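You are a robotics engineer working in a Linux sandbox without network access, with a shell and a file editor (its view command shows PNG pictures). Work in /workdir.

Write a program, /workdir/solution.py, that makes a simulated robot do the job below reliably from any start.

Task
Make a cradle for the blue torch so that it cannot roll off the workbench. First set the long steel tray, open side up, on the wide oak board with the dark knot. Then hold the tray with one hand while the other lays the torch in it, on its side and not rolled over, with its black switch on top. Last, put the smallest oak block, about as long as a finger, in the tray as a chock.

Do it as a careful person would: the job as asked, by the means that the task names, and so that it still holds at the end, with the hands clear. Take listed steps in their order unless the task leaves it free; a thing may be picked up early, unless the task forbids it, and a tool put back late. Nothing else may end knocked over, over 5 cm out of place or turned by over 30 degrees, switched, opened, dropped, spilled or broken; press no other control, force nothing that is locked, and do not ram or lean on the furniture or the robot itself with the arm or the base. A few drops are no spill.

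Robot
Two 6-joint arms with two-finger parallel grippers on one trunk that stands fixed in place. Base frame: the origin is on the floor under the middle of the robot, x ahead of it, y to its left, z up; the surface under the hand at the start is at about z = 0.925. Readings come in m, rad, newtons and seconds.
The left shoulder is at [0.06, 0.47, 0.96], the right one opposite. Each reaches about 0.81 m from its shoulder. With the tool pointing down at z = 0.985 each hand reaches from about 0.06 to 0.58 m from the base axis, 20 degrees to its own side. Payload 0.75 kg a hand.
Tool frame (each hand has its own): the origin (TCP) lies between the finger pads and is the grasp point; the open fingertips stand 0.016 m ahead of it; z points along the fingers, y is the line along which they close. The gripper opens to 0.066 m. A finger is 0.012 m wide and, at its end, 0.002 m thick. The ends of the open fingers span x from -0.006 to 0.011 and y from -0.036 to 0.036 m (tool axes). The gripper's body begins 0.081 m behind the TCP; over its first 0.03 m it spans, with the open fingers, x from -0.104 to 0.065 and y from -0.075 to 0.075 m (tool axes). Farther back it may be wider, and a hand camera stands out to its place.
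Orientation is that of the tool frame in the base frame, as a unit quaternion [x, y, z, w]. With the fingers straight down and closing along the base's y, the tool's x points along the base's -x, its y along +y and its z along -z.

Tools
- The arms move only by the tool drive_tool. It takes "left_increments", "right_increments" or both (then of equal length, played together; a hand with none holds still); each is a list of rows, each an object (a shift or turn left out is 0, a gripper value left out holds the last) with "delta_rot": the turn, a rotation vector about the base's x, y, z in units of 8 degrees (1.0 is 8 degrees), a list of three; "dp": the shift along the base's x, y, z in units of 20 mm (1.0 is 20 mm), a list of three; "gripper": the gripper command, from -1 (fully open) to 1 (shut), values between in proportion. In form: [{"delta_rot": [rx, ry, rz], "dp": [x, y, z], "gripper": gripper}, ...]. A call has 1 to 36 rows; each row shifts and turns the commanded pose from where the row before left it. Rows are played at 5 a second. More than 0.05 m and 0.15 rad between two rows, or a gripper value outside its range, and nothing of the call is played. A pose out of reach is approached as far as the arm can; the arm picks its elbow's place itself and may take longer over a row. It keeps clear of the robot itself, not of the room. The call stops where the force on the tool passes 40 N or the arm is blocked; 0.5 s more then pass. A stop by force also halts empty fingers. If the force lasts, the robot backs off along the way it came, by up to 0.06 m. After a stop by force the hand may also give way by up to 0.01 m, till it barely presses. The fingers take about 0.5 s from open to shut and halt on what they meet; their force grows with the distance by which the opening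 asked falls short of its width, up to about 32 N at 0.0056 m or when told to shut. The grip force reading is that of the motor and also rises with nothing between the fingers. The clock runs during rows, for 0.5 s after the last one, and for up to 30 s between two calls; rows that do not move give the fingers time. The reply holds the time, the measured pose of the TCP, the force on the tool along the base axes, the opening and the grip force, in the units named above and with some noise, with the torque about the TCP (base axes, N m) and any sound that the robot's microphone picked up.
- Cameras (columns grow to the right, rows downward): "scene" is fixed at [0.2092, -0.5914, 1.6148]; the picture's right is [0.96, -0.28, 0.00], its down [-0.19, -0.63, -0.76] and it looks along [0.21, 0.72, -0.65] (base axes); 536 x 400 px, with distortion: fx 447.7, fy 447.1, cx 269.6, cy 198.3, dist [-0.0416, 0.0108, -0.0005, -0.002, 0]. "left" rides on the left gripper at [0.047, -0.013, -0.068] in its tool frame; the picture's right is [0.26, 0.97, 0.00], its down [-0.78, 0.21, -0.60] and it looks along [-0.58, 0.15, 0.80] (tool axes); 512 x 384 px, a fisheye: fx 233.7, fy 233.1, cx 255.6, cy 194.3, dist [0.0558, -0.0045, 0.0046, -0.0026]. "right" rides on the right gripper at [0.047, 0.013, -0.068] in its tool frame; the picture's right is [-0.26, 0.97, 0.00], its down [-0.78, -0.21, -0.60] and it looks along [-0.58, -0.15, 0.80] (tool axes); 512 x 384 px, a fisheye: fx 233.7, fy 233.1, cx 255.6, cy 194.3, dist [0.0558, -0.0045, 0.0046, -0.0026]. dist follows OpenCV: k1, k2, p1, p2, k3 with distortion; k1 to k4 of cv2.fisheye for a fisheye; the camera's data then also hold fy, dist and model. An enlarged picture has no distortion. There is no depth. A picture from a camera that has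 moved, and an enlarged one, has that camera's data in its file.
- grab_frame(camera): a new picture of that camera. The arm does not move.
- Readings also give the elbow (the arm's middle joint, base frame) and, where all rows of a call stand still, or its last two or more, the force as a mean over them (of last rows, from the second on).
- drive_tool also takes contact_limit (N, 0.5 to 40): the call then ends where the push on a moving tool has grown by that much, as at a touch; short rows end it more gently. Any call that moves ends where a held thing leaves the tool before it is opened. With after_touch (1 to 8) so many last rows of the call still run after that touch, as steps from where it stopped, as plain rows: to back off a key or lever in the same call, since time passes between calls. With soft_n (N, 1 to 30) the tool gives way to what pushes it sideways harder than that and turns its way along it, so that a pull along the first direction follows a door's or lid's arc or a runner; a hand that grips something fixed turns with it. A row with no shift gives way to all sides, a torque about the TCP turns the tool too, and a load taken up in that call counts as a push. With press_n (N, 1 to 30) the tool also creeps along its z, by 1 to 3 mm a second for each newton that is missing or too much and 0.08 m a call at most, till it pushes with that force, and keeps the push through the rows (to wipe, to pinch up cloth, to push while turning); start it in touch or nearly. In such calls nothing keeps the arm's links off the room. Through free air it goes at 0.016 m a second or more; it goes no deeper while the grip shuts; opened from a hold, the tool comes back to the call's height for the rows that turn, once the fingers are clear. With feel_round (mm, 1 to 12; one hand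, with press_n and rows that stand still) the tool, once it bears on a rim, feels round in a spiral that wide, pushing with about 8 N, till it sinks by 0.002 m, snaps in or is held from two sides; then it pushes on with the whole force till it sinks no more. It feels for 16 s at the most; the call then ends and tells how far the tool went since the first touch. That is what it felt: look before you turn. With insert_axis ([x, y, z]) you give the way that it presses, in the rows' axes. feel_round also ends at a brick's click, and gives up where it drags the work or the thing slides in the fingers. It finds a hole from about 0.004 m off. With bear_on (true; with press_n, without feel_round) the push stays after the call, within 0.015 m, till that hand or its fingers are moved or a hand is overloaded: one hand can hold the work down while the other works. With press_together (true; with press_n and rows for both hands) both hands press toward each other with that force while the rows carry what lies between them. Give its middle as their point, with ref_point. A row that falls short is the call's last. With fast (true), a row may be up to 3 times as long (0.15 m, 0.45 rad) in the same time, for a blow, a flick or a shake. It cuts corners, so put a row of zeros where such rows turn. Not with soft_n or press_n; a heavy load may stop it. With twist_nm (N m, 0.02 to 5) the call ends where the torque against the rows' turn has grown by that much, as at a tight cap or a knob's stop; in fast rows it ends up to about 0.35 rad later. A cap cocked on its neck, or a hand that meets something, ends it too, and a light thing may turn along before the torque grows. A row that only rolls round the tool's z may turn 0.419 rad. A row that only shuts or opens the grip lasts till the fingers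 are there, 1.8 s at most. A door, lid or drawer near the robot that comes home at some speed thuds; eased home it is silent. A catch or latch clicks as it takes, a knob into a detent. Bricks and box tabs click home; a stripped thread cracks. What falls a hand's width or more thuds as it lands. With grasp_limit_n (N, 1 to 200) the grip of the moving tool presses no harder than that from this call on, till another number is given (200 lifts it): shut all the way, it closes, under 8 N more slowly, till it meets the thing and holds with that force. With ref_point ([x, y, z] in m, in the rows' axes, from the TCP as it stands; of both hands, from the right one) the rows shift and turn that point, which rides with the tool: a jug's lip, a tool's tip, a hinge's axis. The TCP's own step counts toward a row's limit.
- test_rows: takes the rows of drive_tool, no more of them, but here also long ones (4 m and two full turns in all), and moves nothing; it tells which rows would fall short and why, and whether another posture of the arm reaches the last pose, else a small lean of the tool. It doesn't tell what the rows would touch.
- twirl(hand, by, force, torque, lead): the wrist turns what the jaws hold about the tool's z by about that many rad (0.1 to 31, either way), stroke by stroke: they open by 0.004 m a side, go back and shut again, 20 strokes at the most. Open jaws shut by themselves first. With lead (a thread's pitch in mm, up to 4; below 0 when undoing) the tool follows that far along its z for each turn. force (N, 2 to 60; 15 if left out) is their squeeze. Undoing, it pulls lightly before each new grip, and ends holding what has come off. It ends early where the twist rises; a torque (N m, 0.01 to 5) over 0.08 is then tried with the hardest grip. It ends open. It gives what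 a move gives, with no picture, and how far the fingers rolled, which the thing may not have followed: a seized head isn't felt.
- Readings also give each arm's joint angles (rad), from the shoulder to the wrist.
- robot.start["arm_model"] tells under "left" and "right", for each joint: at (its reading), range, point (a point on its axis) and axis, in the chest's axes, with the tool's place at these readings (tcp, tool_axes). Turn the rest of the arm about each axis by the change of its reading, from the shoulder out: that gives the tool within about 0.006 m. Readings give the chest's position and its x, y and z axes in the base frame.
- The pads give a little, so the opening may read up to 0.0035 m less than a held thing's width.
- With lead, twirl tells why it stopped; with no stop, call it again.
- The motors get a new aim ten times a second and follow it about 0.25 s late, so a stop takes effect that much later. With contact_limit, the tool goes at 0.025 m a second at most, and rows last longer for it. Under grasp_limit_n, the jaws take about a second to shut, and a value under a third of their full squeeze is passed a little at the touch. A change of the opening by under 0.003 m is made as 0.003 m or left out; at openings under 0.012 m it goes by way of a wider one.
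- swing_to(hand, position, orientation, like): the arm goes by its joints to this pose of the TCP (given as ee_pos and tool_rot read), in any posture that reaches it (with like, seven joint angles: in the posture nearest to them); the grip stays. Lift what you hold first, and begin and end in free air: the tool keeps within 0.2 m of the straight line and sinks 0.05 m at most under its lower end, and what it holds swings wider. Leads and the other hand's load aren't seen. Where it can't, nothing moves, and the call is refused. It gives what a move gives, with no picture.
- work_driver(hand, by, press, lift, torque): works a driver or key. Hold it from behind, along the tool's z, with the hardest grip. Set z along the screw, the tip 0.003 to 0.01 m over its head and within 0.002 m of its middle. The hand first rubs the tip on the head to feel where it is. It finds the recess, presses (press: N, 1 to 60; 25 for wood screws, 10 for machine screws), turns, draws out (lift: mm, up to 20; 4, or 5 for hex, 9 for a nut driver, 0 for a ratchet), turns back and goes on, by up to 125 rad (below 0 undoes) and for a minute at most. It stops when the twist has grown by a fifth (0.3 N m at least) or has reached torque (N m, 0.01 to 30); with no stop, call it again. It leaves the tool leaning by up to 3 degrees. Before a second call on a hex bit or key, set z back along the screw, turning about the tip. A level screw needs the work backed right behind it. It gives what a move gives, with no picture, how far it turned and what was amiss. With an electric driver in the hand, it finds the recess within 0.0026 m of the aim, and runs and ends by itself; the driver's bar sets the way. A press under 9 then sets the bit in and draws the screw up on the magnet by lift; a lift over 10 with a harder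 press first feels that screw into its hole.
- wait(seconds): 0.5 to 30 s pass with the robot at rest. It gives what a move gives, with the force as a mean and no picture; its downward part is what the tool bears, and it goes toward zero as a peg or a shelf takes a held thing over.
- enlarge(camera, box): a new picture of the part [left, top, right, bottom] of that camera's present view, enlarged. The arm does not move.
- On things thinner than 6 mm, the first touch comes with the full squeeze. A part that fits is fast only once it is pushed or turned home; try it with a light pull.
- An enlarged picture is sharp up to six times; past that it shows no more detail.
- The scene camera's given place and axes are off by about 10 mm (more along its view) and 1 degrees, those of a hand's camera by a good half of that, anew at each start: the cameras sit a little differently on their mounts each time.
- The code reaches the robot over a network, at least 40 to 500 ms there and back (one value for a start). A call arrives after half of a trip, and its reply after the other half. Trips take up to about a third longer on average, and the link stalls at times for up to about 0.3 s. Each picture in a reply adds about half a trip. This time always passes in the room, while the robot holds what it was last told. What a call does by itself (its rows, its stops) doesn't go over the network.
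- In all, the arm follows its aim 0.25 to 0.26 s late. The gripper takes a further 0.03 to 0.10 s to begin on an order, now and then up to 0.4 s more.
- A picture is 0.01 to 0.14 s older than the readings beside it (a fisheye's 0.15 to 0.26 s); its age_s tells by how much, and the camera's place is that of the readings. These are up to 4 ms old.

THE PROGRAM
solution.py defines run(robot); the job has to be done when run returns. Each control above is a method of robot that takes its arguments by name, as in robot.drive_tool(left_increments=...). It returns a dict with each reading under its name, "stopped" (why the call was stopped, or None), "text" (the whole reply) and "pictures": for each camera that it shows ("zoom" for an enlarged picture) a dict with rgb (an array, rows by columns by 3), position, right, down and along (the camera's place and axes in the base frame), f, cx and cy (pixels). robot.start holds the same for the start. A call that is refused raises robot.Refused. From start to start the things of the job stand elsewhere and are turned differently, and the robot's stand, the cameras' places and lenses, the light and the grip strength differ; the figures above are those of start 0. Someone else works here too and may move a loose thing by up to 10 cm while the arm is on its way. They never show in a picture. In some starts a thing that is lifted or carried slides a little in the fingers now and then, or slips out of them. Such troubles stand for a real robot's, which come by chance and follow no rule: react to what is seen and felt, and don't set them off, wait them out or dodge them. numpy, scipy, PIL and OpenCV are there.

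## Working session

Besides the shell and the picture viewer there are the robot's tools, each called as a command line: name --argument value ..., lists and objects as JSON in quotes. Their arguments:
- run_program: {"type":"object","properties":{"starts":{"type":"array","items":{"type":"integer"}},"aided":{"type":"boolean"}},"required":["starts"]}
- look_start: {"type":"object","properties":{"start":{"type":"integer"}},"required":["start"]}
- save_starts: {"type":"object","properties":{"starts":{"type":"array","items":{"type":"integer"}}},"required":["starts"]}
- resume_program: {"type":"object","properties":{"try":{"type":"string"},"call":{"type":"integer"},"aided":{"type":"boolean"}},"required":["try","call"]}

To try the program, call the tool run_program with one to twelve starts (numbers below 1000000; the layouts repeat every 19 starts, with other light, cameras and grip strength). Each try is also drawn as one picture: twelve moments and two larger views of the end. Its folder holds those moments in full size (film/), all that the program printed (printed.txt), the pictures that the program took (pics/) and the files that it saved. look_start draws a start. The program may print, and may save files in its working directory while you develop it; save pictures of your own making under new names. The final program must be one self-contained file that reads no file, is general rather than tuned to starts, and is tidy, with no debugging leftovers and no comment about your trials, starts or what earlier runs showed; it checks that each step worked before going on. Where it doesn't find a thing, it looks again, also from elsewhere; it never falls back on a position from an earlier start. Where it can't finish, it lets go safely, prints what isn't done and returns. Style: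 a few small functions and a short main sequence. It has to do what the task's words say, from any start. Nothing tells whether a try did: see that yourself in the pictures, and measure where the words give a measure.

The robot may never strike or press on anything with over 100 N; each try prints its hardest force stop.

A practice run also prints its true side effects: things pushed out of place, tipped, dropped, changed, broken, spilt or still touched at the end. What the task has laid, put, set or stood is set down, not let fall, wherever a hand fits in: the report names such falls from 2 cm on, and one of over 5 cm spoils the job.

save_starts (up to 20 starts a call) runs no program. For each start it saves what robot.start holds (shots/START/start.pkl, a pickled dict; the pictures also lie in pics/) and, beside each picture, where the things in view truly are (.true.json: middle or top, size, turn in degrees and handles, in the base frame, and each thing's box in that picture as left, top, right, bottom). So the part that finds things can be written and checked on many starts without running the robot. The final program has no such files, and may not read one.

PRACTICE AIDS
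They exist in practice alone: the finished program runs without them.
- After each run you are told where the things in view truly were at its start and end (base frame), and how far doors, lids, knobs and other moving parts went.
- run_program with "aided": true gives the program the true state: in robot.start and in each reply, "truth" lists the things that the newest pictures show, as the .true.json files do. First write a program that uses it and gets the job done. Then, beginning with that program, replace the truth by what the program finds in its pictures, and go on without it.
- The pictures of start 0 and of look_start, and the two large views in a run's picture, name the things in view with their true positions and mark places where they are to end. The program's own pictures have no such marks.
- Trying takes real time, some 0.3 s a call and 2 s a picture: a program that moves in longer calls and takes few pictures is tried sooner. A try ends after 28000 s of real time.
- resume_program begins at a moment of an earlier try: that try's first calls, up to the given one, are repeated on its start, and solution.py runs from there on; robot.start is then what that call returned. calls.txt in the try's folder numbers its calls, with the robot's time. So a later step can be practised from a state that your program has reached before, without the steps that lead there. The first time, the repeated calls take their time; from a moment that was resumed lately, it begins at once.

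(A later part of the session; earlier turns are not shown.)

```bash
cd /workdir && sed -n 1,420p solution.py
```

```text
"""Cradle a torch: tray onto the board, torch into the held tray, block beside it.

Things are found by fitting their outlines in the pictures. Each hand steers by its
own camera, because the arm's readings are several millimetres and degrees off.
"""
import contextlib
import itertools

import cv2
import numpy as np
from scipy.spatial import ConvexHull
from scipy.spatial.transform import Rotation

DEG = np.pi / 180
UP = np.array([0.0, 0.0, 1.0])
BENCH_Z = 0.925


class Trouble(Exception):
    """A step did not work, and may be tried again."""


class Lost(Exception):
    """A thing is not to be seen from anywhere."""


# ---------------------------------------------------------------- geometry

def turn(x=0.0, y=0.0, z=0.0):
    """The rotation matrix of a rotation vector."""
    return cv2.Rodrigues(np.array([x, y, z], float))[0]


def turn_vector(matrix):
    return Rotation.from_matrix(matrix).as_rotvec()


def frame(position=(0, 0, 0), rotation=np.eye(3)):
    pose = np.eye(4)
    pose[:3, :3], pose[:3, 3] = rotation, position
    return pose


def flat(x, y, z, yaw):
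    return frame((x, y, z), turn(z=yaw))


def inverse(pose):
    return frame(-pose[:3, :3].T @ pose[:3, 3], pose[:3, :3].T)


def apply(pose, points):
    return np.asarray(points, float) @ pose[:3, :3].T + pose[:3, 3]


def raised(pose, height):
    return frame(height * UP) @ pose


def about(point, rotation):
    """The motion that turns things about a point."""
    return frame(point - rotation @ point, rotation)


def apart(a, b):
    """How far two poses are apart, a degree counting as 1.5 mm."""
    gap = inverse(a) @ b
    return max(np.linalg.norm(gap[:3, 3]), 0.086 * np.linalg.norm(turn_vector(gap[:3, :3])))


def yaw_of(pose):
    return np.arctan2(pose[1, 0], pose[0, 0])


def levelled(pose, height):
    return flat(*pose[:2, 3], height, yaw_of(pose))


def is_level(pose):
    return pose[2, 2] > 1 - 1e-9


def wrap(angle, period=2 * np.pi):
    return (angle + period / 2) % period - period / 2


def unit(vectors):
    return vectors / (np.linalg.norm(vectors, axis=-1, keepdims=True) + 1e-12)


def corners(xs, ys, zs):
    return np.array(list(itertools.product(xs, ys, zs)), float)


class Solid:
    """A convex body, given by points on it."""

    def __init__(self, *points):
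        self.points = np.vstack(points)
        hull = ConvexHull(self.points)
        self.planes = hull.equations
        self.faces = np.c_[np.repeat(np.arange(len(hull.simplices)), 3), hull.neighbors.ravel()]
        self.edges = hull.simplices[:, [[1, 2], [0, 2], [0, 1]]].reshape(-1, 2)

    def outline(self, eye, step):
        """Points on the outline seen from the eye, with their tangents and outward normals."""
        front = (self.planes[:, :3] @ eye + self.planes[:, 3] > 0)[self.faces]
        start, end = self.points[self.edges[front[:, 0] & ~front[:, 1]].T]
        lengths = np.linalg.norm(end - start, axis=1)
        ends = np.cumsum(lengths)
        along = np.arange(step / 2, lengths.sum(), step)
        edge = np.searchsorted(ends, along)
        tangents = unit(end - start)[edge]
        points = end[edge] - tangents * (ends[edge] - along)[:, None]
        normals = unit(np.cross(tangents, points - eye))
        normals *= np.sign(np.sum(normals * (points - self.points.mean(0)), 1))[:, None]
        return np.stack([points, tangents, normals])

    def hides(self, eye, points, margin, near=0.0, far=1.0):
        """Whether the rays from the eye (at 0) to the points (at 1) pass through the body between near and far."""
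        slope = (points - eye) @ self.planes[:, :3].T + 1e-12
        crossing = (margin - self.planes[:, :3] @ eye - self.planes[:, 3]) / slope
        enters = np.where(slope < 0, crossing, 0).max(-1)
        leaves = np.where(slope > 0, crossing, far).min(-1)
        return np.maximum(enters, near) < np.minimum(leaves, far)

    def distance(self, points):
        """How far the points lie outside the body, at least."""
        return (points @ self.planes[:, :3].T + self.planes[:, 3]).max(-1)


def rounded_ring(length, width, radius, z):
    angles = (np.linspace(0, 1, 6) + np.arange(4)[:, None]) * np.pi / 2
    centres = np.array([[1, 1], [-1, 1], [-1, -1], [1, -1]]) * [length / 2 - radius, width / 2 - radius]
    ring = centres[:, None] + radius * np.stack([np.cos(angles), np.sin(angles)], -1)
    return np.c_[ring.reshape(-1, 2), np.full(angles.size, z)]


def lathe(*profile):
    """Points on a body of revolution about x, from (x, radius) pairs."""
    angles = np.arange(24) * np.pi / 12
    return np.array([[x, r * np.cos(a), r * np.sin(a)] for x, r in profile for a in angles])


def slab(length, width, bottom, top):
    return Solid(corners((-length / 2, length / 2), (-width / 2, width / 2), (bottom, top)))


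# ---------------------------------------------------------------- the things

class Thing:
    """A thing's shape, lying along x with its foot at the origin, and how it shows."""

    def __init__(self, name, cue, level, solids, faces=(), period=np.pi, mirrored=False):
        self.name, self.cue, self.level, self.period = name, cue, level, period
        self.solids, self.faces, self.mirrored = solids, faces, mirrored
        self.radius = max(np.linalg.norm(s.points[:, :2], axis=1).max() for s in solids)

    def outline(self, pose, eye, whole=True):
        """Outline points, tangents and normals; unless whole, only those of its bright faces."""
        eye = apply(inverse(pose), eye)
        parts = [face.outline(eye, self.radius / 30) for face in self.faces]
        for solid in self.solids if whole or not parts else ():
            part = solid.outline(eye, self.radius / 30)
            for other in self.solids:
                if other is not solid:
                    part = part[:, ~other.hides(eye, part[0], -0.0003, far=9)]
            parts.append(part)
        outline = np.concatenate(parts, 1) @ pose[:3, :3].T
        points, tangents, normals = outline[:, outline[2, :, 2] > -0.3] if self.mirrored else outline
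        return points + pose[:3, 3], tangents, normals


TORCH_AXIS = frame((0, 0, 0.0193), turn(y=-2.9 * DEG))
SWITCH_AT = -20 * DEG    # the middle of the switch, about the axis, when the torch lies switch up
TORCH = Thing("torch", "blue", 0.02, [
    Solid(apply(TORCH_AXIS, lathe((-0.0825, 0.013), (-0.0805, 0.015), (0.024, 0.015)))),
    Solid(apply(TORCH_AXIS, lathe((0.021, 0.015), (0.042, 0.022), (0.0825, 0.022))))], period=2 * np.pi)
TRAY = Thing("tray", "steel", 0.023, [
    Solid(rounded_ring(0.225, 0.125, 0.036, 0.0232), rounded_ring(0.207, 0.107, 0.027, 0.002))])
TRAY_WALLS = [Solid(corners((-0.11, 0.11), (side * 0.0525, side * 0.1), [0.002]),
                    corners((-0.11, 0.11), (side * 0.0615, side * 0.1), [0.0232])) for side in (-1, 1)]
BOARD = Thing("board", "pale", 0.038, [slab(0.2, 0.14, 0, 0.038)], [slab(0.2, 0.14, 0.0378, 0.038)])
BLOCK = Thing("block", "pale", 0.02, [slab(0.06, 0.03, 0, 0.02)], [slab(0.06, 0.03, 0.0198, 0.02)])
# How each thing may look: the block can stand on its edge, and the steel mirrors the lower edges of what lies in it.
ON_WOOD = {BOARD: [BOARD], TRAY: [TRAY], TORCH: [TORCH],
           BLOCK: [BLOCK, Thing("block", "pale", 0.03, [slab(0.06, 0.02, 0, 0.03)], [slab(0.06, 0.02, 0.0298, 0.03)])]}
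ON_STEEL = {TORCH: [Thing("torch", "blue", 0.02, TORCH.solids, period=2 * np.pi, mirrored=True)],
            BLOCK: [Thing("block", "warm", look.level, look.solids, mirrored=True) for look in ON_WOOD[BLOCK]]}
BOARD_Z = BENCH_Z + 0.038
FLOOR = 0.004    # the tray's floor above its foot


def rolled(angle):
    """The turn of the torch about its own axis."""
    return TORCH_AXIS @ frame(rotation=turn(x=angle)) @ inverse(TORCH_AXIS)

# ---------------------------------------------------------------- seeing

def sample(image, pixels):
    pixels = pixels.astype(np.float32)
    return cv2.remap(image, pixels[..., 0], pixels[..., 1], cv2.INTER_LINEAR, borderMode=cv2.BORDER_REPLICATE)


class View:
    """A picture, the correction of its camera's pose, and the (pose, solid) pairs in the way."""

    def __init__(self, picture, correction=np.eye(4), covers=()):
        self.picture, self.covers = picture, list(covers)
        axes = np.transpose([picture["right"], picture["down"], picture["along"]])
        self.pose = correction @ frame(picture["position"], axes)
        red, green, blue = cv2.split(cv2.GaussianBlur(picture["rgb"].astype(np.float32), (0, 0), 0.7))
        cool = (blue - red) / (blue + red + 20)
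        bench = corners(np.arange(0.3, 0.8, 0.015), np.arange(-0.4, 0.5, 0.015), [BENCH_Z])
        bench = bench[self.shows(bench)]
        cool -= np.percentile(sample(cool, self.project(bench)[None]) if len(bench) else cool, 30)
        # Each cue is higher on its thing than around it; a step of 1 is a faint edge.
        self.cues = {"blue": np.clip(cool, 0.1, 0.35) / 0.04, "steel": np.clip(cool, -0.01, 0.22) / 0.022,
                     "pale": np.log(blue + 15) / 0.1, "dark": -np.clip(green, 60, 110) / 12}
        self.cues["warm"] = -self.cues["steel"]
        self.wood = ((cool < 0.055) | (red > 215)).astype(np.float32)

    @property
    def eye(self):
        return self.pose[:3, 3]

    def project(self, points):
        lens = self.picture
        x, y, z = np.moveaxis(apply(inverse(self.pose), points), -1, 0)
        if lens.get("model") == "fisheye":
            radius = np.hypot(x, y) + 1e-12
            angle = np.minimum(np.arctan2(radius, z), 1.5)
            scale = angle * np.polyval([*lens["dist"][::-1], 1], angle ** 2) / radius
            x, y = x * scale, y * scale
        else:
            x, y = x / np.maximum(z, 1e-3), y / np.maximum(z, 1e-3)
            k1, k2, p1, p2, k3 = lens.get("dist", np.zeros(5))
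            r2 = np.minimum(x * x + y * y, 1.5)
            scale = np.polyval([k3, k2, k1, 1], r2)
            x, y = (x * scale + 2 * p1 * x * y + p2 * (r2 + 2 * x * x),
                    y * scale + 2 * p2 * x * y + p1 * (r2 + 2 * y * y))
        return np.stack([lens["cx"] + lens["f"] * x, lens["cy"] + lens.get("fy", lens["f"]) * y], -1)

    def shows(self, points):
        """Whether the points lie in the picture, with nothing known in front of them."""
        lens, pixels = self.picture, self.project(points)
        shown = np.all((pixels > 3) & (pixels < np.array(lens["rgb"].shape[1::-1]) - 4), -1)
        if lens.get("model") == "fisheye":
            shown &= np.linalg.norm(pixels - [lens["cx"], lens["cy"]], axis=-1) < 1.11 * lens["f"]
        near = 0.02 / np.linalg.norm(points - self.eye, axis=-1)    # what is right at the lens does not show
        for pose, solid in self.covers:
            local = inverse(pose)
            shown &= ~solid.hides(apply(local, self.eye), apply(local, points), 0.0015, near)
        return shown

    def edges(self, cue, points, tangents, normals, reach):
        """For each outline point the best edge within reach pixels: place, normal, strength."""
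        pixels = self.project(points)
        along = unit(self.project(points + 1e-4 * tangents) - pixels)
        across = along[:, ::-1] * [1, -1]
        across *= np.sign(np.sum(across * (self.project(points + 1e-4 * normals) - pixels), 1))[:, None]
        span = 4 if reach > 4 else 3
        steps = np.arange(-2 * reach - span, 2 * reach + span + 1) / 2
        lines = pixels[:, None] + steps[:, None] * across[:, None]
        profiles = np.mean([sample(self.cues[cue], lines + k * along[:, None]) for k in (-1.5, 0, 1.5)], 0)
        drops, steps = profiles[:, :-2 * span] - profiles[:, 2 * span:], steps[span:-span]
        best = np.clip(np.argmax(drops * np.exp(-0.3 * (steps / reach) ** 2), 1), 1, len(steps) - 2)
        before, peak, after = (drops[np.arange(len(best)), best + k] for k in (-1, 0, 1))
        shift = np.clip((before - after) / np.minimum(2 * (before - 2 * peak + after), -1e-9), -1, 1)
        return pixels + across * (steps[best] + shift / 2)[:, None], across, peak


def search(view, thing, guess, spread, yaw_spread, count=3):
    """The flat poses around a guess at which the picture best matches the thing's outline."""
    cell = max(thing.radius / 45, 0.002, max(spread) / 200)
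    blur, rim = 1.6, int(1.4 * thing.radius / cell) + 4
    height = guess[2, 3] + thing.level
    xs, ys = (np.arange(-int(s / cell) - rim, int(s / cell) + rim + 1) * cell for s in spread)
    grid = np.stack(np.meshgrid(guess[0, 3] + xs, guess[1, 3] + ys, height), -1)[:, :, 0]
    pixels = view.project(grid)
    slope = -np.array(np.gradient(cv2.GaussianBlur(sample(view.cues[thing.cue], pixels), (0, 0), blur))[::-1])
    slope *= view.shows(grid) / np.sqrt(np.sum(slope ** 2, 0) + (0.6 / blur) ** 2)
    if thing.cue == "pale":
        slope *= cv2.erode(sample(view.wood, pixels), np.ones((3, 3)))
    step = 2.5 * cell / thing.radius
    yaws = yaw_of(guess) + step * np.arange(-int(yaw_spread / step), int(yaw_spread / step) + 1)
    scores = []
    for yaw in yaws:
        points, _, normals = thing.outline(flat(*guess[:3, 3], yaw), view.eye, whole=False)
        shadow = view.eye + (points - view.eye) * (height - view.eye[2]) / (points[:, 2:] - view.eye[2])
        columns, rows = np.clip(np.rint((shadow - guess[:3, 3])[:, :2] / cell).astype(int), -rim, rim).T + rim
        score = 0
        for component, weights in zip(slope, unit(normals[:, :2]).T):
            stencil = np.zeros((2 * rim + 1, 2 * rim + 1), np.float32)
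            np.add.at(stencil, (rows, columns), weights / len(points))
            score = score + cv2.matchTemplate(component.astype(np.float32), stencil, cv2.TM_CCORR)
        scores.append(score)
    scores, found, near = np.array(scores), [], int(0.012 / cell)
    for _ in range(count):
        k, row, column = np.unravel_index(np.argmax(scores), scores.shape)
        found.append((scores[k, row, column], flat(*grid[row + rim, column + rim, :2], guess[2, 3], yaws[k])))
        alike = np.abs(wrap(yaws - yaws[k], thing.period)) < 0.5
        scores[alike, max(row - near, 0):row + near + 1, max(column - near, 0):column + near + 1] = -1
    return found


class Fit:
    """A thing's outline fitted to a picture, starting from a guess.

    The guess may slide and turn flat (giving pose), and then rise and tilt (by skew) about
    the pivot or else about itself. slack holds the likely sizes of the slide, turn, rise and tilt.
    """

    def __init__(self, view, thing, guess, slack, pivot=None, reaches=(14, 8, 5, 3, 3)):
        def unpack(x):
            return (frame((x[0], x[1], 0)) @ about(guess[:3, 3], turn(z=x[2])),
                    raised(about(guess[:3, 3] if pivot is None else pivot, turn(x[4], x[5])), x[3]))

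        def misses(x):
            slide, skew = unpack(x * scale)
            return np.sum((view.project(apply(skew @ slide, points)) - pixels) * across, 1)

        scale, x = np.array(slack)[[0, 0, 1, 2, 3, 3]], np.zeros(6)
        self.pose, self.skew, self.matched, self.support, self.sure = guess, np.eye(4), 0.0, 0.0, False
        for reach in reaches:
            slide, skew = unpack(x * scale)
            outline = np.array(thing.outline(skew @ slide @ guess, view.eye))
            shown = view.shows(outline[0]) if outline.size else np.zeros(0, bool)
            if shown.sum() < 12:
                return
            pixels, across, strength = view.edges(thing.cue, *outline[:, shown], reach)
            pixels, across = pixels[strength > 1], across[strength > 1]
            points = apply(inverse(skew @ slide), outline[0, shown][strength > 1])
            for _ in range(4):
                miss = misses(x)
                slopes = np.transpose([(misses(x + 1e-3 * e) - miss) / 1e-3 for e in np.eye(6)])
                weighted = slopes.T * 0.25 / (1 + (miss / max(reach / 3, 1)) ** 2) ** 2
                x = x - np.linalg.solve(weighted @ slopes + np.eye(6), weighted @ miss + x)
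        slide, self.skew = unpack(x * scale)
        self.pose = slide @ guess
        good = np.sum(np.abs(misses(x)) < 1.5)
        self.matched, self.support = good / len(shown), good / shown.sum()
        self.strain = np.linalg.norm(x[3:])
        self.sure = self.matched > (0.15 if thing is TRAY else 0.25) and self.support > 0.66 and self.strain < 4


def sure_fits(view, thing, guess, spread, yaw_spread, slack, pivot=None):
    """The sure fits of a thing at and around a guess, as (merit, fit) pairs."""
    found = search(view, thing, guess, (spread, spread), yaw_spread)
    tilt = inverse(levelled(guess, guess[2, 3])) @ guess
    starts = [(found[0][0], guess)] + [(score, pose @ tilt) for score, pose in found]
    fits = [(score, Fit(view, thing, pose, slack, pivot)) for score, pose in starts]
    return [(score + fit.matched - 0.03 * fit.strain - 0.1 * np.linalg.norm((fit.pose - guess)[:2, 3]) / spread, fit)
            for score, fit in fits if fit.sure]


def best_fit(rated):
    return max(rated, key=lambda pair: pair[0])[1]


def switch_roll(view, pose):
    """By how much the torch is rolled about its axis, as its switch shows; None if that is out of sight."""
    axis = pose @ TORCH_AXIS
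    _, y, z = apply(inverse(axis), view.eye)
    angles, xs = np.arctan2(-y, z) + np.arange(-50, 51, 2) * DEG, np.arange(-0.01, 0.028, 0.002)
    points = apply(axis, 0.0168 * np.c_[0 * angles, -np.sin(angles), np.cos(angles)] + corners(xs, [0], [0])[:, None])
    shown, pixels = view.shows(points), view.project(points)
    if not shown.any():
        return None
    blue = sample(view.picture["rgb"][..., 2].astype(np.float32), pixels)
    black = shown & (sample(view.cues["blue"], pixels) < 7.5) & (blue < 0.75 * np.percentile(blue[shown], 75))
    rolls = np.arctan2(-y, z) + np.arange(-70, 71) * DEG
    votes = (np.abs(xs[:, None] - xs) < 0.007) @ (2.0 * black - shown) @ (np.abs(angles[:, None] - rolls) < 19.5 * DEG)
    votes = votes.max(0)
    return wrap(rolls[votes == votes.max()].mean() - SWITCH_AT) if votes.max() > 18 else None


# ---------------------------------------------------------------- moving

UPPER_ARM, FOREARM, HAND = 0.30585, 0.3, 0.2
WIDE = 0.066
BODY_BOXES = [((-0.025, 0.025), (-0.075, 0.075), (-0.12, -0.07)),      # finger rail
              ((-0.104, 0.065), (-0.025, 0.025), (-0.125, -0.081)),    # camera brackets
              ((-0.04, 0.04), (-0.04, 0.04), (-0.24, -0.1))]           # wrist
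BODY = [Solid(corners(*box)) for box in BODY_BOXES]
BODY_POINTS = np.vstack([corners(*(np.linspace(a, b, int((b - a) / 0.03) + 2) for a, b in box)) for box in BODY_BOXES])
# Cross-sections of a finger: x from, x to, y from, y to (from the jaw's plane), z.
FINGER_END = (-0.0027, 0.0072, 0.0001, 0.0014, 0.016), (-0.0154, 0.0144, 0.0036, 0.0174, -0.02)
FINGER_STEM = *FINGER_END, (-0.032, 0.012, 0.006, 0.03, -0.065)
FINGER_ROOT = ((-0.01, 0.014, 0.003, 0.022, -0.018), (-0.01, 0.028, 0.003, 0.023, -0.032),
               (-0.01, 0.032, 0.003, 0.023, -0.046), (-0.01, 0.022, 0.003, 0.023, -0.07))


def fingers(opening, sections):
    points = np.vstack([corners(s[:2], s[2:4], s[4:]) for s in sections]) + [0, opening / 2, 0]
    return [Solid(points), Solid(points * [1, -1, 1])]


def finger_points(opening):
    """Points all over both fingers."""
    tip, neck, *rest = (corners(np.linspace(*s[:2], 3), s[2:4], s[4:]) for s in FINGER_STEM + FINGER_ROOT)
    points = np.vstack([*np.linspace(tip, neck, 7), *rest]) + [0, opening / 2, 0]
    return np.vstack([points, points * [1, -1, 1]])


def hand_at(position, heading=0.0, pitch=0.0, roll=0.0):
    """A tool pose with the fingers pointing down, forward by pitch and to the left by roll."""
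    return frame(position, turn(z=heading) @ turn(x=roll) @ turn(y=np.pi - pitch))


def wrist_of(pose):
    return pose[:3, 3] - HAND * pose[:3, 2]


def clearance(points, obstacles):
    """How far some points stay from the (pose, solid) obstacles."""
    return min(solid.distance(apply(inverse(place), points)).min() for place, solid in obstacles)


class Arm:
```

```bash
cd /workdir && sed -n 420,790p solution.py
```

```text
class Arm:
    """Moves a tool to true poses, as far as the errors of its readings have been learnt."""

    def __init__(self, robot, side):
        self.robot, self.side, self.reply, self.other = robot, side, robot.start, None
        chest = frame(robot.start["chest position"], np.transpose(robot.start["chest axes"]))
        self.shoulder = apply(chest, robot.start["arm_model"][side]["point"][1])
        self.wrist_offsets, self.rise, self.aim = np.zeros(3), 0.0, self.reading

    @property
    def reading(self):
        return frame(self.reply[self.side + "_ee_pos"],
                     Rotation.from_quat(self.reply[self.side + "_tool_rot"]).as_matrix())

    @property
    def opening(self):
        return self.reply[self.side + "_opening"]

    @property
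    def push(self):
        """The upward force on the tool, the joints' friction included."""
        return self.reply[self.side + "_ft_force"][2]

    @property
    def lag(self):
        """How far the tool stays above its command."""
        return self.reading[2, 3] - self.aim[2, 3]

    @property
    def pose(self):
        return self.corrected(self.reading)

    def corrected(self, reading, sign=1):
        """The true pose at a reading or, with sign -1, the reading at a true pose."""
        error = turn(*sign * self.wrist_axes(reading) @ self.wrist_offsets)
        return raised(about(wrist_of(reading), error) @ reading, sign * self.rise)

    def learn(self, error):
        """Take in that the tool's true pose is error @ pose, in height and orientation."""
        true = error @ self.pose
        self.wrist_offsets += np.linalg.solve(self.wrist_axes(self.reading), turn_vector(error[:3, :3]))
        self.rise += true[2, 3] - self.pose[2, 3]

    def bearing(self, place):
        return np.arctan2(*(place[:3, 3] - self.shoulder)[1::-1])

    def forearm(self, reading):
        """The forearm's axes (z along it), and the wrist's distance and bearing from the shoulder."""
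        x, y, z = wrist = wrist_of(reading) - self.shoulder
        stretch, bearing = np.linalg.norm(wrist), np.arctan2(y, x)
        bend = np.arccos(min((FOREARM ** 2 + stretch ** 2 - UPPER_ARM ** 2) / (2 * FOREARM * stretch), 1))
        return turn(z=bearing) @ turn(y=np.arctan2(np.hypot(x, y), z) + bend), stretch, bearing

    def wrist_axes(self, reading):
        along, tool = self.forearm(reading)[0][:, 2], reading[:3, 2]
        return np.transpose([along, unit(np.cross(along, tool)), tool])

    def posture(self, reading):
        """The wrist's distance and bearing from the shoulder, and its three joint angles."""
        axes, stretch, bearing = self.forearm(reading)
        m = axes.T @ reading[:3, :3]
        return stretch, bearing, np.arctan2(m[1, 2], m[0, 2]), np.arccos(m[2, 2]), np.arctan2(m[2, 1], -m[2, 0])

    def effort(self, pose):
        """How awkward a pose is for the arm: 0 when easy, 1 near its limits."""
        stretch, _, twist, flex, spin = self.posture(self.corrected(pose, -1))
        return max(0, (stretch - 0.53) / 0.06, (0.26 - stretch) / 0.06, (abs(twist) - 1.0) / 0.6,
                   (flex - 1.85) / 0.25, (0.7 - flex) / 0.35, (abs(spin) - 2.3) / 0.6)

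    def within_reach(self, pose):
        """The pose, drawn back toward the shoulder as far as the arm needs."""
        back = unit((self.shoulder - wrist_of(pose)) * [1, 1, 0])
        poses = (frame(back * way) @ pose for way in np.arange(0, 0.3, 0.003))
        return next((p for p in poses if self.effort(p) < 0.92), pose)

    def play(self, rows, **options):
        """Play rows and let the arm settle. A stop makes the measured poses the commanded ones."""
        rows = rows + [{}]
        for k in range(0, len(rows), 36):
            reply = self.robot.drive_tool(**{self.side + "_increments": rows[k:k + 36]}, **options)
            self.reply = self.other.reply = reply
            if reply["stopped"]:
                self.other.aim = self.other.reading
            if reply["stopped"] or "out of reach" in reply["text"]:
                self.aim = self.reading
                break

    def drive(self, aim, step):
        """Move the commanded pose, the wrist going straight and the hand turning the way it can."""
        start, self.aim = self.aim, aim
        change = np.subtract(self.posture(aim), self.posture(start))
        yaw = change[1] - change[4]
        rest = turn_vector(turn(z=-yaw) @ aim[:3, :3] @ start[:3, :3].T)
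        angle = abs(yaw + rest[2]) + np.linalg.norm(rest[:2])
        count = int(max(np.linalg.norm(aim[:3, 3] - start[:3, 3]) / step, angle / min(6 * step, 0.12))) + 1
        poses = []
        for t in np.linspace(0, 1, count + 1):
            rotation = turn(z=t * yaw) @ turn(*t * rest) @ start[:3, :3]
            between = (1 - t) * start + t * aim
            poses.append(frame(between[:3, 3] + HAND * (rotation[:, 2] - between[:3, 2]) * [1, 1, 0], rotation))
        self.play([{"dp": ((b - a)[:3, 3] / 0.02).tolist(),
                    "delta_rot": (turn_vector(b[:3, :3] @ a[:3, :3].T) / (8 * DEG)).tolist()}
                   for a, b in zip(poses, poses[1:])])

    def nudge(self, pose, step=0.008):
        """Shift the command by what still lies between the tool and a pose."""
        now = self.pose
        self.drive(frame((self.aim + pose - now)[:3, 3], pose[:3, :3] @ now[:3, :3].T @ self.aim[:3, :3]), step)

    def move(self, pose, tolerance=0.015, step=0.02):
        """Go to a pose, as near as it is in reach, and correct what the soft joints leave over."""
        pose = self.within_reach(pose)
        if apart(self.pose, pose) > 0.08 or pose[2, 3] > self.pose[2, 3] + 0.015:
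            self.drive(raised(self.corrected(pose, -1), 0.008), step)
        for _ in range(3):
            if apart(self.pose, pose) > tolerance:
                self.nudge(pose, step / 2)
        if apart(self.pose, pose) > 0.025:
            raise Trouble(f"the {self.side} hand was held up")

    def sink(self, pose, leeway=0.005):
        """Come down to a pose from a little above; friction holds the joints back, so that takes several pushes."""
        self.move(raised(pose, 0.018), 0.005)
        self.nudge(raised(pose, 0.007), 0.005)
        for _ in range(8):
            left_over = self.pose[2, 3] - pose[2, 3]
            if -0.003 < left_over < 0.001 or left_over > 0 and self.push > 14:
                break
            goal = raised(pose, max(left_over - 0.009, 0)) if abs(left_over) > 0.003 else raised(self.pose, -0.003)
            self.nudge(goal, 0.004)
        if self.push > 10 and self.lag > 0.008:
            self.drive(raised(self.aim, min(self.lag - 0.005, 0.015)), 0.01)    # stop leaning on what it has met
        if self.pose[2, 3] - pose[2, 3] > leeway:
            raise Trouble(f"the {self.side} hand met something on its way down")

    def set_jaws(self, opening, force=200):
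        self.play([{"gripper": float(np.clip(1 - 2 * opening / WIDE, -1, 1))}, {}], grasp_limit_n=force)


# ---------------------------------------------------------------- eye and hand together

# How far a fit may slide, turn, rise and tilt from its guess.
UNKNOWN_ARM = 0.02, 0.1, 0.012, 0.06
KNOWN_ARM = 0.006, 0.05, 0.004, 0.004
ASLANT = 0.006, 0.05, 0.008, 0.1
IN_THE_SCENE = 0.01, 0.1, 0.015, 0.012
ON_ITS_MOUNT = 0.01, 0.006, 0.01, 0.006
# How far the fingers open to take each thing, and between which openings they are when they hold it.
OPENING = {TRAY: 0.028, TORCH: 0.048, BLOCK: 0.048}
THICKNESS = {TRAY: (0.001, 0.008), TORCH: (0.024, 0.036), BLOCK: (0.015, 0.042)}


def scene_places(picture, thing, count):
    """The likeliest poses of a thing on the bench, by the scene camera."""
    view = View(picture)
    found = search(view, thing, flat(0.52, 0, BENCH_Z, 0), (0.3, 0.52), thing.period / 2, count)
    return [Fit(view, thing, pose, IN_THE_SCENE, view.eye, (3, 2, 2)).pose for _, pose in found]


def leaning_poses(thing, pose):
    """Ways in which a thing near a pose may lean on the board or on the tray."""
    heights = {BOARD: (), TRAY: (0.02,)}.get(thing, (0.025, 0.055))
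    tilts = [(0, -0.25), (0, 0.25)] + ([(0, 0)] if thing is TORCH else [(-0.3, 0), (0.3, 0)])
    return [levelled(pose, BENCH_Z + height) @ frame(rotation=turn(*tilt)) for height in heights for tilt in tilts]


def lies_over(pose, place, half_length, half_width):
    x, y, _ = apply(inverse(place), pose[:3, 3])
    return abs(x) < half_length and abs(y) < half_width


class Hand(Arm):
    """An arm with its camera, and its own idea of where the things are."""

    def __init__(self, robot, side, places):
        super().__init__(robot, side)
        self.places, self.mount = dict(places), np.eye(4)
        self.landmark = places[BOARD]    # the board as first seen, to compare notes with the other hand
        self.load = self.held = None     # the thing that it carries, and its pose in the hand
        self.taken_at = None             # the hand's pose when it took the load

    def shared(self, pose):
        """A pose as the other hand has it, in this hand's terms."""
        return frame((self.landmark - self.other.landmark)[:3, 3]) @ pose

    def solids(self, pose):
        jaws = fingers(self.opening, FINGER_STEM) + fingers(self.opening, FINGER_ROOT)
        return [(pose, solid) for solid in jaws + BODY]

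    def things(self, *but):
        return [(pose, solid) for thing, pose in self.places.items() if thing not in but for solid in thing.solids]

    def picture(self):
        return self.robot.grab_frame(camera=self.side)["pictures"][self.side]

    def view(self, thing, picture):
        """A view in which to find a thing; the open tray hides only the board."""
        covers = self.things(thing) if thing is BOARD else self.things(thing, TRAY, BOARD)
        covers += self.solids(self.pose)[:4] + self.other.solids(self.shared(self.other.pose))
        return View(picture, self.pose @ self.mount @ inverse(self.reading), covers)

    def calibrate_camera(self):
        """Find how the camera truly sits, from the open fingers against several backgrounds."""
        ends = Thing("fingers", "dark", 0, fingers(WIDE, FINGER_END))
        shifts = corners((-0.006, 0, 0.006), (-0.006, 0, 0.006), np.linspace(-0.02, 0.02, 5))
        lightest = self.robot.start["pictures"][self.side]["rgb"]
        for swing in (0, 0.5, -0.5):
            self.move(self.vantage(raised(self.places[BOARD], BOARD.level), 25, swing))
            picture = self.picture()
            lightest = np.maximum(lightest, picture["rgb"])
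            view = View({**picture, "rgb": lightest})
            guesses = [frame(view.pose[:3, :3] @ shift) @ self.reading for shift in shifts]
            fits = [Fit(view, ends, guess, ON_ITS_MOUNT, view.eye, (30, 20, 10, 5, 3)) for guess in guesses]
            fit = best_fit([(fit.matched, fit) for fit in fits])
            self.mount = inverse(fit.skew @ fit.pose) @ self.reading
            if fit.matched > 0.55:
                return

    def get_bearings(self):
        """Learn the errors of the camera and of the arm's readings, by looking at the board."""
        in_scene = self.places[BOARD]
        self.calibrate_camera()
        for _ in range(2):
            self.spot(BOARD, 25, UNKNOWN_ARM)
            seen = inverse(self.pose) @ self.places[BOARD]
            twist = wrap(yaw_of(in_scene) - yaw_of(self.places[BOARD]), np.pi)
            if abs(twist) < 15 * DEG:
                self.learn(about(self.pose[:3, 3], turn(z=twist)))
                self.places[BOARD] = levelled(self.pose @ seen, BENCH_Z)
        self.landmark = self.places[BOARD]

    def vantage(self, place, lean, swing=0.0):
        """An easy pose from which the camera sees all round a place."""
        heading = self.bearing(place) + swing
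        poses = [hand_at(place[:3, 3], heading, pitch * DEG) @ frame((0.05, 0, -0.19)) for pitch in range(lean, 45, 5)]
        return next((pose for pose in poses if self.effort(pose) < 0.7), poses[-1])

    def level_under(self, thing, pose):
        """The height of what would bear a thing at a pose."""
        if thing in (TORCH, BLOCK) and lies_over(pose, self.places[TRAY], 0.1, 0.052):
            return self.places[TRAY][2, 3] + FLOOR
        return BOARD_Z if thing is not BOARD and lies_over(pose, self.places[BOARD], 0.1, 0.07) else BENCH_Z

    def find(self, thing, picture, guess, spread, yaw_spread, slack=KNOWN_ARM):
        """Find a thing that lies flat around a guess, note its place, and learn from it how the hand stands."""
        view, rated = self.view(thing, picture), []
        around = corners(*[np.linspace(-spread, spread, 9)] * 2, [0])
        for level in {self.level_under(thing, frame(step) @ guess) for step in around}:
            for look in (ON_WOOD if level in (BENCH_Z, BOARD_Z) else ON_STEEL)[thing]:
                fits = sure_fits(view, look, levelled(guess, level), spread, yaw_spread, slack, self.pose[:3, 3])
                rated += [(merit, fit) for merit, fit in fits if self.level_under(thing, fit.pose) == level]
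        if rated:
            fit = best_fit(rated)
            seen = inverse(self.pose) @ fit.skew @ fit.pose
            self.learn(inverse(fit.skew))
            self.places[thing] = levelled(self.pose @ seen, fit.pose[2, 3])
        return bool(rated)

    def find_aslant(self, thing, picture, guesses, spread=0.025, yaw_spread=0.2):
        """Find a thing that hangs in the air or leans on something around some guesses, and note its place."""
        view, looks = self.view(thing, picture), ON_WOOD[thing] + ON_STEEL[thing] if thing is BLOCK else [thing]
        rated = [pair for look in looks for guess in guesses
                 for pair in sure_fits(view, look, guess, spread, yaw_spread, ASLANT)]
        if rated:
            fit = best_fit(rated)
            self.places[thing] = fit.skew @ fit.pose
        return bool(rated)

    def track(self, thing, picture=None):
        """Look again at a thing that should be where it was; tells how far off it lies."""
        before, picture = self.places[thing], picture or self.picture()
        if not (is_level(before) and self.find(thing, picture, before, 0.025, 0.15)
                or before[2, 3] != BENCH_Z and self.find_aslant(thing, picture, [before])):
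            raise Trouble(f"the {thing.name} is not where it was")
        return apart(before, self.places[thing])

    def still_sees(self, thing, picture):
        """Whether a thing still lies where it did, though little of it may show."""
        fit = Fit(self.view(thing, picture), thing, self.places[thing], KNOWN_ARM, self.pose[:3, 3])
        return fit.support > 0.55 and apart(fit.pose, self.places[thing]) < 0.012

    def outlooks(self, thing, last_place):
        """Where to look for a thing and from which side: its last place, the scene camera's hints, all over."""
        for swing in (0, 0.7, -0.7):
            yield last_place, swing
        self.park()
        for pose in scene_places(self.robot.grab_frame(camera="scene")["pictures"]["scene"], thing, 3):
            yield pose, 0
        for x, y in itertools.product((0.4, 0.58), (0.0, 0.18, 0.36)):
            yield flat(x, np.copysign(y, self.shoulder[1]), BENCH_Z, 0), 0

    def spot(self, thing, lean=10, slack=KNOWN_ARM):
        """Look for a thing from above until it is found; returns the picture that shows it."""
        last_place, sightings = self.places[thing], []
        for guess, swing in self.outlooks(thing, last_place):
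            self.move(self.vantage(raised(guess, thing.level), lean, swing))
            picture = self.picture()
            if self.find(thing, picture, guess, 0.15, thing.period / 2, slack):
                return picture
            leaning = leaning_poses(thing, guess) if guess is last_place else []
            if self.find_aslant(thing, picture, leaning, 0.15, thing.period / 2):
                seen = self.places[thing][:3, 3]
                if thing is not BLOCK or any(np.linalg.norm(seen - other) < 0.018 for other in sightings):
                    return picture
                sightings.append(seen)    # a glint can look like a leaning block, so that takes two views
        raise Lost(f"the {thing.name} is nowhere to be seen")

    def follow_load(self, picture):
        """Allow for the load having slid down in the fingers."""
        guess = self.pose @ self.held
        if self.find_aslant(self.load, picture, [guess, raised(guess, -0.012)], 0.015):
            slid = guess[2, 3] - self.places[self.load][2, 3]
            if 0.004 < slid < 0.025:
                self.held = inverse(self.pose) @ raised(guess, -slid)

    def play(self, rows, **options):
        """Play rows, and check that the load stays in the fingers."""
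        super().play(rows, **options)
        thing = self.load
        if thing:
            self.places[thing] = self.pose @ self.held
            if self.opening < THICKNESS[thing][0]:
                self.load, self.places[thing] = None, levelled(self.places[thing], BENCH_Z)
                raise Trouble(f"the {thing.name} slipped out of the fingers")

    def reach_for(self, thing, grip):
        """Bring the open fingers to a grip on a thing, steering by the camera on the way down."""
        self.move(raised(self.places[thing] @ grip, 0.11))
        self.set_jaws(OPENING[thing])
        self.track(thing)
        for _ in range(4):
            self.move(raised(self.places[thing] @ grip, 0.06), 0.008)
            if self.track(thing) < 0.004:
                return self.sink(self.places[thing] @ grip)
        raise Trouble(f"the {thing.name} keeps moving")

    def clasp(self, thing, force=200):
        """Shut the fingers, and check that what they hold is as thick as expected."""
        self.set_jaws(0, force)
        least, most = THICKNESS[thing]
        if not least < self.opening < most:
            raise Trouble(f"the {self.side} hand missed the {thing.name}")

    def take(self, thing, grip, counted_as):
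        """Take hold of a thing by a grip. From then on the grip counts as another, which turns the thing."""
        self.reach_for(thing, grip)
        self.clasp(thing)
        self.load, self.taken_at = thing, self.pose
        self.places[thing] = self.places[thing] @ grip @ inverse(counted_as)
        self.held = inverse(self.pose) @ self.places[thing]

    def pull_loose(self):
        """Free the magnetic tray by a pull up and across its wall; a straight pull would strip the fingers off."""
        self.drive(frame(0.028 * UP - 0.018 * self.places[TRAY][:3, 1]) @ self.aim, 0.008)

    def lift(self, height):
        """Raise the load to a height, drawing it out first if it lies under the tray's overhang."""
        place, tray = self.places[self.load], self.places[TRAY]
        x, y, _ = np.abs(apply(inverse(tray), self.load.outline(place, place[:3, 3] + UP)[0])).T
        if place[2, 3] < tray[2, 3] - 0.025 and np.any((x < 0.115) & (y < 0.065)):
            self.carry(raised(frame(0.05 * unit((place - tray)[:3, 3] * [1, 1, 0])) @ place, 0.008))
        self.move(raised(self.pose, height - self.places[self.load][2, 3]), step=0.015)

    def carry(self, pose, tolerance=0.015):
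        self.move(pose @ inverse(self.held), tolerance, 0.015)

    def set_down(self, pose, gap):
        """Lower the load to a pose until it rests, and let go of it."""
        self.sink(raised(pose, -0.002) @ inverse(self.held), 0.01)
        self.let_go(gap)
```

```bash
cd /workdir && sed -n 790,1134p solution.py
```

```text
    def let_go(self, gap):
        """Open the fingers by a gap and draw them up."""
        if self.load:
            place = self.places[self.load]
            self.places[self.load], self.load = levelled(place, self.level_under(self.load, place)), None
        self.set_jaws(self.opening + gap)
        self.move(raised(self.pose, max(BENCH_Z + 0.13 - self.pose[2, 3], 0)), step=0.01)

    def put_back(self):
        """Return the load to where it was taken from, and withdraw."""
        if self.load:
            with contextlib.suppress(Trouble):
                height = max(self.pose[2, 3], self.taken_at[2, 3]) + 0.03
                for pose in (self.pose, self.taken_at):
                    self.move(raised(pose, height - pose[2, 3]))
                self.sink(self.taken_at)
        with contextlib.suppress(Trouble):
            self.let_go(0.016)
            self.park()

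    def park(self):
        """Rise clear of the things and draw back toward the shoulder."""
        self.move(raised(self.pose, max(BENCH_Z + 0.17 - self.pose[2, 3], 0)))
        inward = -np.sign(self.shoulder[1])
        self.move(hand_at(self.shoulder + [0.25, 0.15 * inward, 0.17], 0.5 * inward))
        self.set_jaws(WIDE)


# ---------------------------------------------------------------- planning

BENCH = flat(0.5, 0, 0, 0), slab(3, 3, 0, BENCH_Z)
UNFIT = 3    # the cost from which a plan will not do


def cheapest(options):
    """The cheapest of some (cost, choices ...) options."""
    return min(options, key=lambda option: option[0])


def rim_grip(x, pitch, lean=0.0):
    """A grip on the tray's left wall, sloping as the wall does but for a lean."""
    return hand_at((x, 0.061, 0.024), 0, pitch, lean - 20 * DEG)


def side_grip(thing, x, heading, pitch, roll=0.0):
    """A grip across the torch or the block, as deep as keeps the fingertips off the ground."""
    height, gap = (0.0197, 0.007) if thing is TORCH else (0.01, 0.007)
    pose = frame((x, 0, height), turn(x=roll)) @ hand_at((0, 0, 0), heading, pitch)
    lowest = apply(pose, finger_points(0.044))[:, 2].min()
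    return pose @ frame((0, 0, min((gap - 0.009 * abs(roll) - lowest) / pose[2, 2], 0)))


def torch_grips(x, heading, pitch, *leans):
    """Equally deep grips on the torch that lean sideways by several angles."""
    steepest = max(leans, key=abs)
    return [rolled(lean - steepest) @ side_grip(TORCH, x, heading, pitch, steepest) for lean in leans]


def reach_cost(hand, pose, hover=0.03):
    effort = max(hand.effort(pose), hand.effort(raised(pose, hover)) - 0.1)
    return effort ** 3 + 40 * max(effort - 0.95, 0)


def room_cost(hand, thing, pose):
    """How tight it is for a hand on its way down to a grip on a thing."""
    body = clearance(apply(pose, BODY_POINTS), [BENCH, *hand.things()])
    around = hand.things(thing)
    if lies_over(hand.places[thing], hand.places[TRAY], 0.1, 0.052) and hand.places[thing][2, 3] > BOARD_Z:
        around = hand.things(thing, TRAY) + [(hand.places[TRAY], wall) for wall in TRAY_WALLS]
    jaws = clearance(apply(pose, finger_points(0.046)) + corners([0], [0], (0, 0.015, 0.03))[:, None], around)
    return (max(0.02 - body, 0) / 0.014) ** 2 + (max(0.004 - jaws, 0) / 0.004) ** 2


def pose_cost(hand, thing, pose):
    return reach_cost(hand, pose) + room_cost(hand, thing, pose)


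class Laying:
    """The ways for the right hand to lay a torch that is rolled by some angle, and for the left to hold the tray."""

    def __init__(self, roll=0.0):
        self.lays, self.holds, costs = [], [], []
        for (x, grip_x, cost), pitch, lean in itertools.product([(0, 0.008, 0), (-0.008, 0, 0.5), (-0.012, -0.012, 2)],
                                                                np.arange(15, 46, 10) * DEG, (0, 12 * DEG)):
            steepest = max(lean, abs(lean + roll))
            grip, _ = torch_grips(grip_x, 0, pitch, lean, lean + roll)
            self.lays.append((flat(x, -0.022, FLOOR, 3 * DEG), grip))    # off the middle, to leave room for the chock
            costs.append(cost + pitch ** 2 + 10 * steepest ** 2 + UNFIT * (steepest > 27 * DEG))
        self.costs = np.empty((len(costs), 0))
        for x, pitch in itertools.product((0, 0.03, 0.05, 0.07), np.arange(-20, 31, 10) * DEG):
            self.holds.append(raised(rim_grip(x, pitch), 0.002))
            body = apply(self.holds[-1], BODY_POINTS)
            gaps = [clearance(body, [(raised(spot @ grip, height), solid) for solid in BODY for height in (0, 0.04)])
                    for spot, grip in self.lays]
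            self.costs = np.c_[self.costs, costs + (np.maximum(0.035 - np.array(gaps), 0) / 0.02) ** 2 + pitch ** 2]

    def cheapest(self, left, right, tray, pick_costs=0):
        """The cost, the torch's pose in the tray, the grip on it and the hold, with the tray where the left has it."""
        lay_costs = np.array([reach_cost(right, right.shared(tray) @ spot @ grip) for spot, grip in self.lays])
        beyond = np.array([apply(tray @ hold, BODY_POINTS)[:, 0].max() - tray[0, 3] - 0.1 for hold in self.holds])
        hold_costs = [reach_cost(left, tray @ hold) for hold in self.holds] + (np.maximum(beyond, 0) / 0.03) ** 2
        costs = self.costs + (lay_costs + pick_costs)[:, None] + hold_costs
        lay, hold = np.unravel_index(np.argmin(costs), costs.shape)
        return costs[lay, hold], *self.lays[lay], self.holds[hold]


def plan_tray(left, right):
    """The grip on the tray as it lies, the same grip when it is level, and its best pose on the board."""
    tray, board, laying, options = left.places[TRAY], left.places[BOARD], Laying(), []
    picks = [(reach_cost(left, tray @ grip, 0.06) + pitch ** 2, grip, rim_grip(0, pitch))
             for pitch in np.arange(15, 36, 10) * DEG for grip in [rim_grip(0, pitch, -np.arcsin(tray[2, 1]))]]
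    shifts = sorted(corners(*[np.linspace(-1.2, 1.2, 7)] * 2, [0]), key=np.linalg.norm)
    for shift, yaw in itertools.product(shifts, np.arange(10, 65, 10) * DEG):
        goal = flat(*apply(board, shift * [0.03, 0.021, 0])[:2], BOARD_Z, yaw)
        cost, *grips = cheapest((cost + reach_cost(left, goal @ level), grip, level) for cost, grip, level in picks)
        cost += shift @ shift + 0.8 * abs(wrap(yaw - yaw_of(board), np.pi))
        if not options or cost + laying.costs.min() < cheapest(options)[0]:
            options.append((cost + laying.cheapest(left, right, goal)[0], *grips, goal))
    return cheapest(options)[1:]


def plan_torch(left, right, roll):
    """What it adds to the cost to take the torch as it lies, its pose in the tray, the grip on it and the hold."""
    laying, torch = Laying(roll), right.places[TORCH] @ rolled(roll)
    pick_costs = [pose_cost(right, TORCH, torch @ grip) for _, grip in laying.lays]
    cost, *plan = laying.cheapest(left, right, left.places[TRAY], pick_costs)
    return cost - Laying().cheapest(left, right, left.places[TRAY])[0], *plan


def chock_pose(right):
    """The block's pose beside the torch's handle, on the side with more room."""
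    torch, tray = right.places[TORCH], right.places[TRAY]
    x, y, _ = apply(inverse(tray) @ torch, (-0.035, 0, 0))
    return tray @ flat(np.clip(x, -0.05, 0.05), np.clip(y - np.sign(y) * 0.048, -0.03, 0.03), FLOOR, 0)


def plan_block(right):
    """The cost of taking the block straight to the tray, the grip, and the same grip on its pose there."""
    block, goal = right.places[BLOCK], chock_pose(right)
    return cheapest((pose_cost(right, BLOCK, block @ grip) + reach_cost(right, goal @ there) + pitch ** 2, grip, there)
                    for heading, pitch in itertools.product((0, np.pi), np.arange(0, 46, 5) * DEG)
                    for grip, there in [(side_grip(BLOCK, 0, heading, pitch), side_grip(BLOCK, 0, 0, pitch))])


def plan_regrip(right, thing, roll):
    """The grips by which to take a thing and to put it down again, rolled back as far as may be."""
    place, options = right.places[thing], []
    for heading, pitch in itertools.product((0, np.pi), np.arange(0, 46, 15) * DEG):
        if thing is TORCH:
            for lean in np.clip([roll / 2, roll / 4, 0, -0.25, 0.25, -0.5, 0.5], -0.52, 0.52):
                after = np.clip(lean - roll, -0.52, 0.52)
                cost = pitch ** 2 + lean ** 2 + after ** 2 + 3 * abs(roll - lean + after)
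                for x in (0.008, -0.02) if abs(roll - lean) < 40 * DEG else (-0.02,):    # off the switch
                    options.append((cost - 20 * x, *torch_grips(x, heading, pitch, lean, after)))
        else:
            for askew, lean in itertools.product(np.arange(-25, 26, 12.5) * DEG, np.arange(-20, 21, 10) * DEG):
                grip = side_grip(BLOCK, 0, heading + askew, pitch, lean)
                options.append((pitch ** 2 + 4 * askew ** 2 + 10 * lean ** 2, grip, flat(0, 0, 0, -askew) @ grip))
    return cheapest((cost + pose_cost(right, thing, place @ grip), grip, after) for cost, grip, after in options)[1:]


def handy_pose(right, thing, grip):
    """A free pose on the bench to put a thing by a grip, from which it is easy to take to the tray."""
    here, options = right.places[thing], []
    points = np.vstack([solid.points for solid in thing.solids])
    beside_board = corners(np.arange(0.42, 0.55, 0.04), right.places[BOARD][1, 3] - np.arange(0.17, 0.3, 0.04), [0])
    for (x, y, _), turned in itertools.product([here[:3, 3], *beside_board], np.arange(-90, 91, 15) * DEG):
        pose = flat(x, y, BENCH_Z, right.bearing(flat(x, y, 0, 0)) + turned)
        tight = max(0.04 - clearance(apply(pose, points), right.things(thing)), 0)
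        way = np.linalg.norm((pose - here)[:2, 3])
        cost = (tight / 0.012) ** 2 + 4 * way + 20 * max(0.4 - x, 0) + 0.3 * turned ** 2
        if not options or cost < cheapest(options)[0]:
            cost += sum(pose_cost(right, thing, pose @ g) for g in (grip, side_grip(thing, 0, 0, 30 * DEG)))
            options.append((cost, pose))
    return cheapest(options)[1]


# ---------------------------------------------------------------- the job

def torch_roll(right, picture):
    """How far the torch is rolled; a switch that no view shows counts as underneath, by way of the far side."""
    roll = switch_roll(right.view(TORCH, picture), right.places[TORCH])
    for swing in (0.9, -0.9):
        if roll is None:
            right.move(right.vantage(raised(right.places[TORCH], TORCH.level), 30, swing))
            picture = right.picture()
            right.track(TORCH, picture)
            roll = switch_roll(right.view(TORCH, picture), right.places[TORCH])
    crosswise = np.sin(right.bearing(right.places[TORCH]) - yaw_of(right.places[TORCH]))
    return np.copysign(np.pi, 0.5 - crosswise) if roll is None else roll


def rearrange(right, thing, roll=0.0):
    """Put a thing down on the bench so that it is easier to take: nearer, along the arm and less rolled."""
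    grip, after = plan_regrip(right, thing, roll)
    goal = handy_pose(right, thing, after)
    right.take(thing, grip, after)
    height = right.places[thing][2, 3] + 0.05
    right.lift(height)
    right.carry(levelled(goal, height))
    right.follow_load(right.picture())
    right.set_down(goal, 0.016)


def bring_over_tray(right, goal):
    """Lift the load over the tray's rim and bring it in lengthwise; returns a picture from there."""
    right.lift(goal[2, 3] + 0.05)
    if apart(right.places[right.load], goal) > 0.1:
        right.carry(raised(goal, 0.05) @ frame((-0.08, 0, 0)))
    right.carry(raised(goal, 0.04), tolerance=0.008)
    picture = right.picture()
    right.follow_load(picture)
    return picture


def set_tray(left, right):
    left.spot(TRAY)
    right.places[TRAY] = right.shared(left.places[TRAY])
    right.spot(BOARD, 25)
    left.places[BOARD] = left.shared(right.places[BOARD])
    grip, level, goal = plan_tray(left, right)
    left.take(TRAY, grip, level)
    left.pull_loose()
    left.lift(BOARD_Z + 0.03)
    left.carry(raised(goal, 0.03))
    picture = right.picture()
    if not right.find_aslant(TRAY, picture, [right.shared(left.places[TRAY])]):
        raise Trouble("the tray does not hang as it should")
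    left.held = inverse(left.pose) @ left.shared(right.places[TRAY])
    if not right.still_sees(BOARD, picture):
        raise Trouble("the board is not where it was")
    left.set_down(goal, 0.025)


def lay_torch(left, right):
    for _ in range(6):
        roll = torch_roll(right, right.spot(TORCH))
        cost, spot, grip, hold = plan_torch(left, right, roll)
        if cost < UNFIT and right.places[TORCH][2, 3] == BENCH_Z:
            break
        rearrange(right, TORCH, roll)
    else:
        raise Trouble("the torch cannot be taken upright")
    right.take(TORCH, rolled(roll) @ grip, grip)
    left.reach_for(TRAY, hold)
    left.clasp(TRAY, 6)
    if apart(right.shared(left.places[TRAY]), right.places[TRAY]) > 0.008:
        right.places[TRAY] = right.shared(left.places[TRAY])
    goal = right.places[TRAY] @ spot
    bring_over_tray(right, goal)
    right.set_down(goal, 0.014)
    left.let_go(0.025)
    left.park()


def put_block(left, right):
    for _ in range(3):
        right.spot(BLOCK)
        cost, grip, there = plan_block(right)
        if cost < UNFIT:
            break
        if lies_over(right.places[BLOCK], right.places[TRAY], 0.1, 0.052):
            return    # it has fallen in, too near the torch for the fingers
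        rearrange(right, BLOCK)
    else:
        raise Trouble("the block is out of reach")
    right.take(BLOCK, grip, there)
    picture = bring_over_tray(right, chock_pose(right))
    if not right.still_sees(TRAY, picture):
        raise Trouble("the tray is not where it was")
    right.set_down(chock_pose(right), 0.008)


def tray_is_set(right, picture):
    board = right.places[BOARD]
    return (right.find(TRAY, picture, flat(*board[:2, 3], BOARD_Z, 0.7), 0.06, np.pi / 2)
            and lies_over(right.places[TRAY], board, 0.055, 0.04) and right.still_sees(BOARD, picture))


def lies_in_tray(right, picture, thing):
    tray = right.places[TRAY]
    return right.find(thing, picture, tray, 0.06, thing.period / 2) and right.places[thing][2, 3] == tray[2, 3] + FLOOR


def torch_is_laid(right, picture):
    if not lies_in_tray(right, picture, TORCH):
        return False
    roll = switch_roll(right.view(TORCH, picture), right.places[TORCH])
    return roll is not None and abs(roll) < 17 * DEG


def block_is_in(right, picture):
    return lies_in_tray(right, picture, BLOCK)


ATTEMPTS = 20
STEPS = [(set_tray, tray_is_set, "the tray is not on the board"),
         (lay_torch, torch_is_laid, "the torch does not lie in the tray with its switch on top"),
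         (put_block, block_is_in, "the block is not in the tray")]


def steps_that_hold(right, count):
    """How many of the first steps are seen to hold, from over the board."""
    done = 0
    for swing in (0, 0.5, -0.5):
        if done < count:
            right.move(right.vantage(raised(right.places[BOARD], 0.05), 25, swing))
            picture = right.picture()
        while done < count and STEPS[done][1](right, picture):
            done += 1
    return done


def try_next_step(left, right, done):
    """Try the first step that is not done; tells how many steps hold afterwards."""
    try:
        STEPS[done][0](left, right)
        return steps_that_hold(right, done + 1)
    except Trouble as trouble:
        print(f"Trying again: {trouble}.")
        right.put_back()
        left.put_back()
        return steps_that_hold(right, done)


def run(robot):
    scene = robot.start["pictures"]["scene"]
    places = {thing: scene_places(scene, thing, 1)[0] for thing in (BOARD, TRAY, TORCH, BLOCK)}
    left, right = Hand(robot, "left", places), Hand(robot, "right", places)
    left.other, right.other = right, left
    done = 0
    try:
        left.get_bearings()
        left.spot(TRAY)
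        right.get_bearings()
        for _ in range(ATTEMPTS):
            if done < len(STEPS):
                done = try_next_step(left, right, done)
    except (Trouble, Lost, robot.Refused) as trouble:
        print(f"Giving up: {trouble}.")
        left.put_back()
    right.put_back()
    for _, _, lack in STEPS[done:]:
        print(f"Not done: {lack}.")
```

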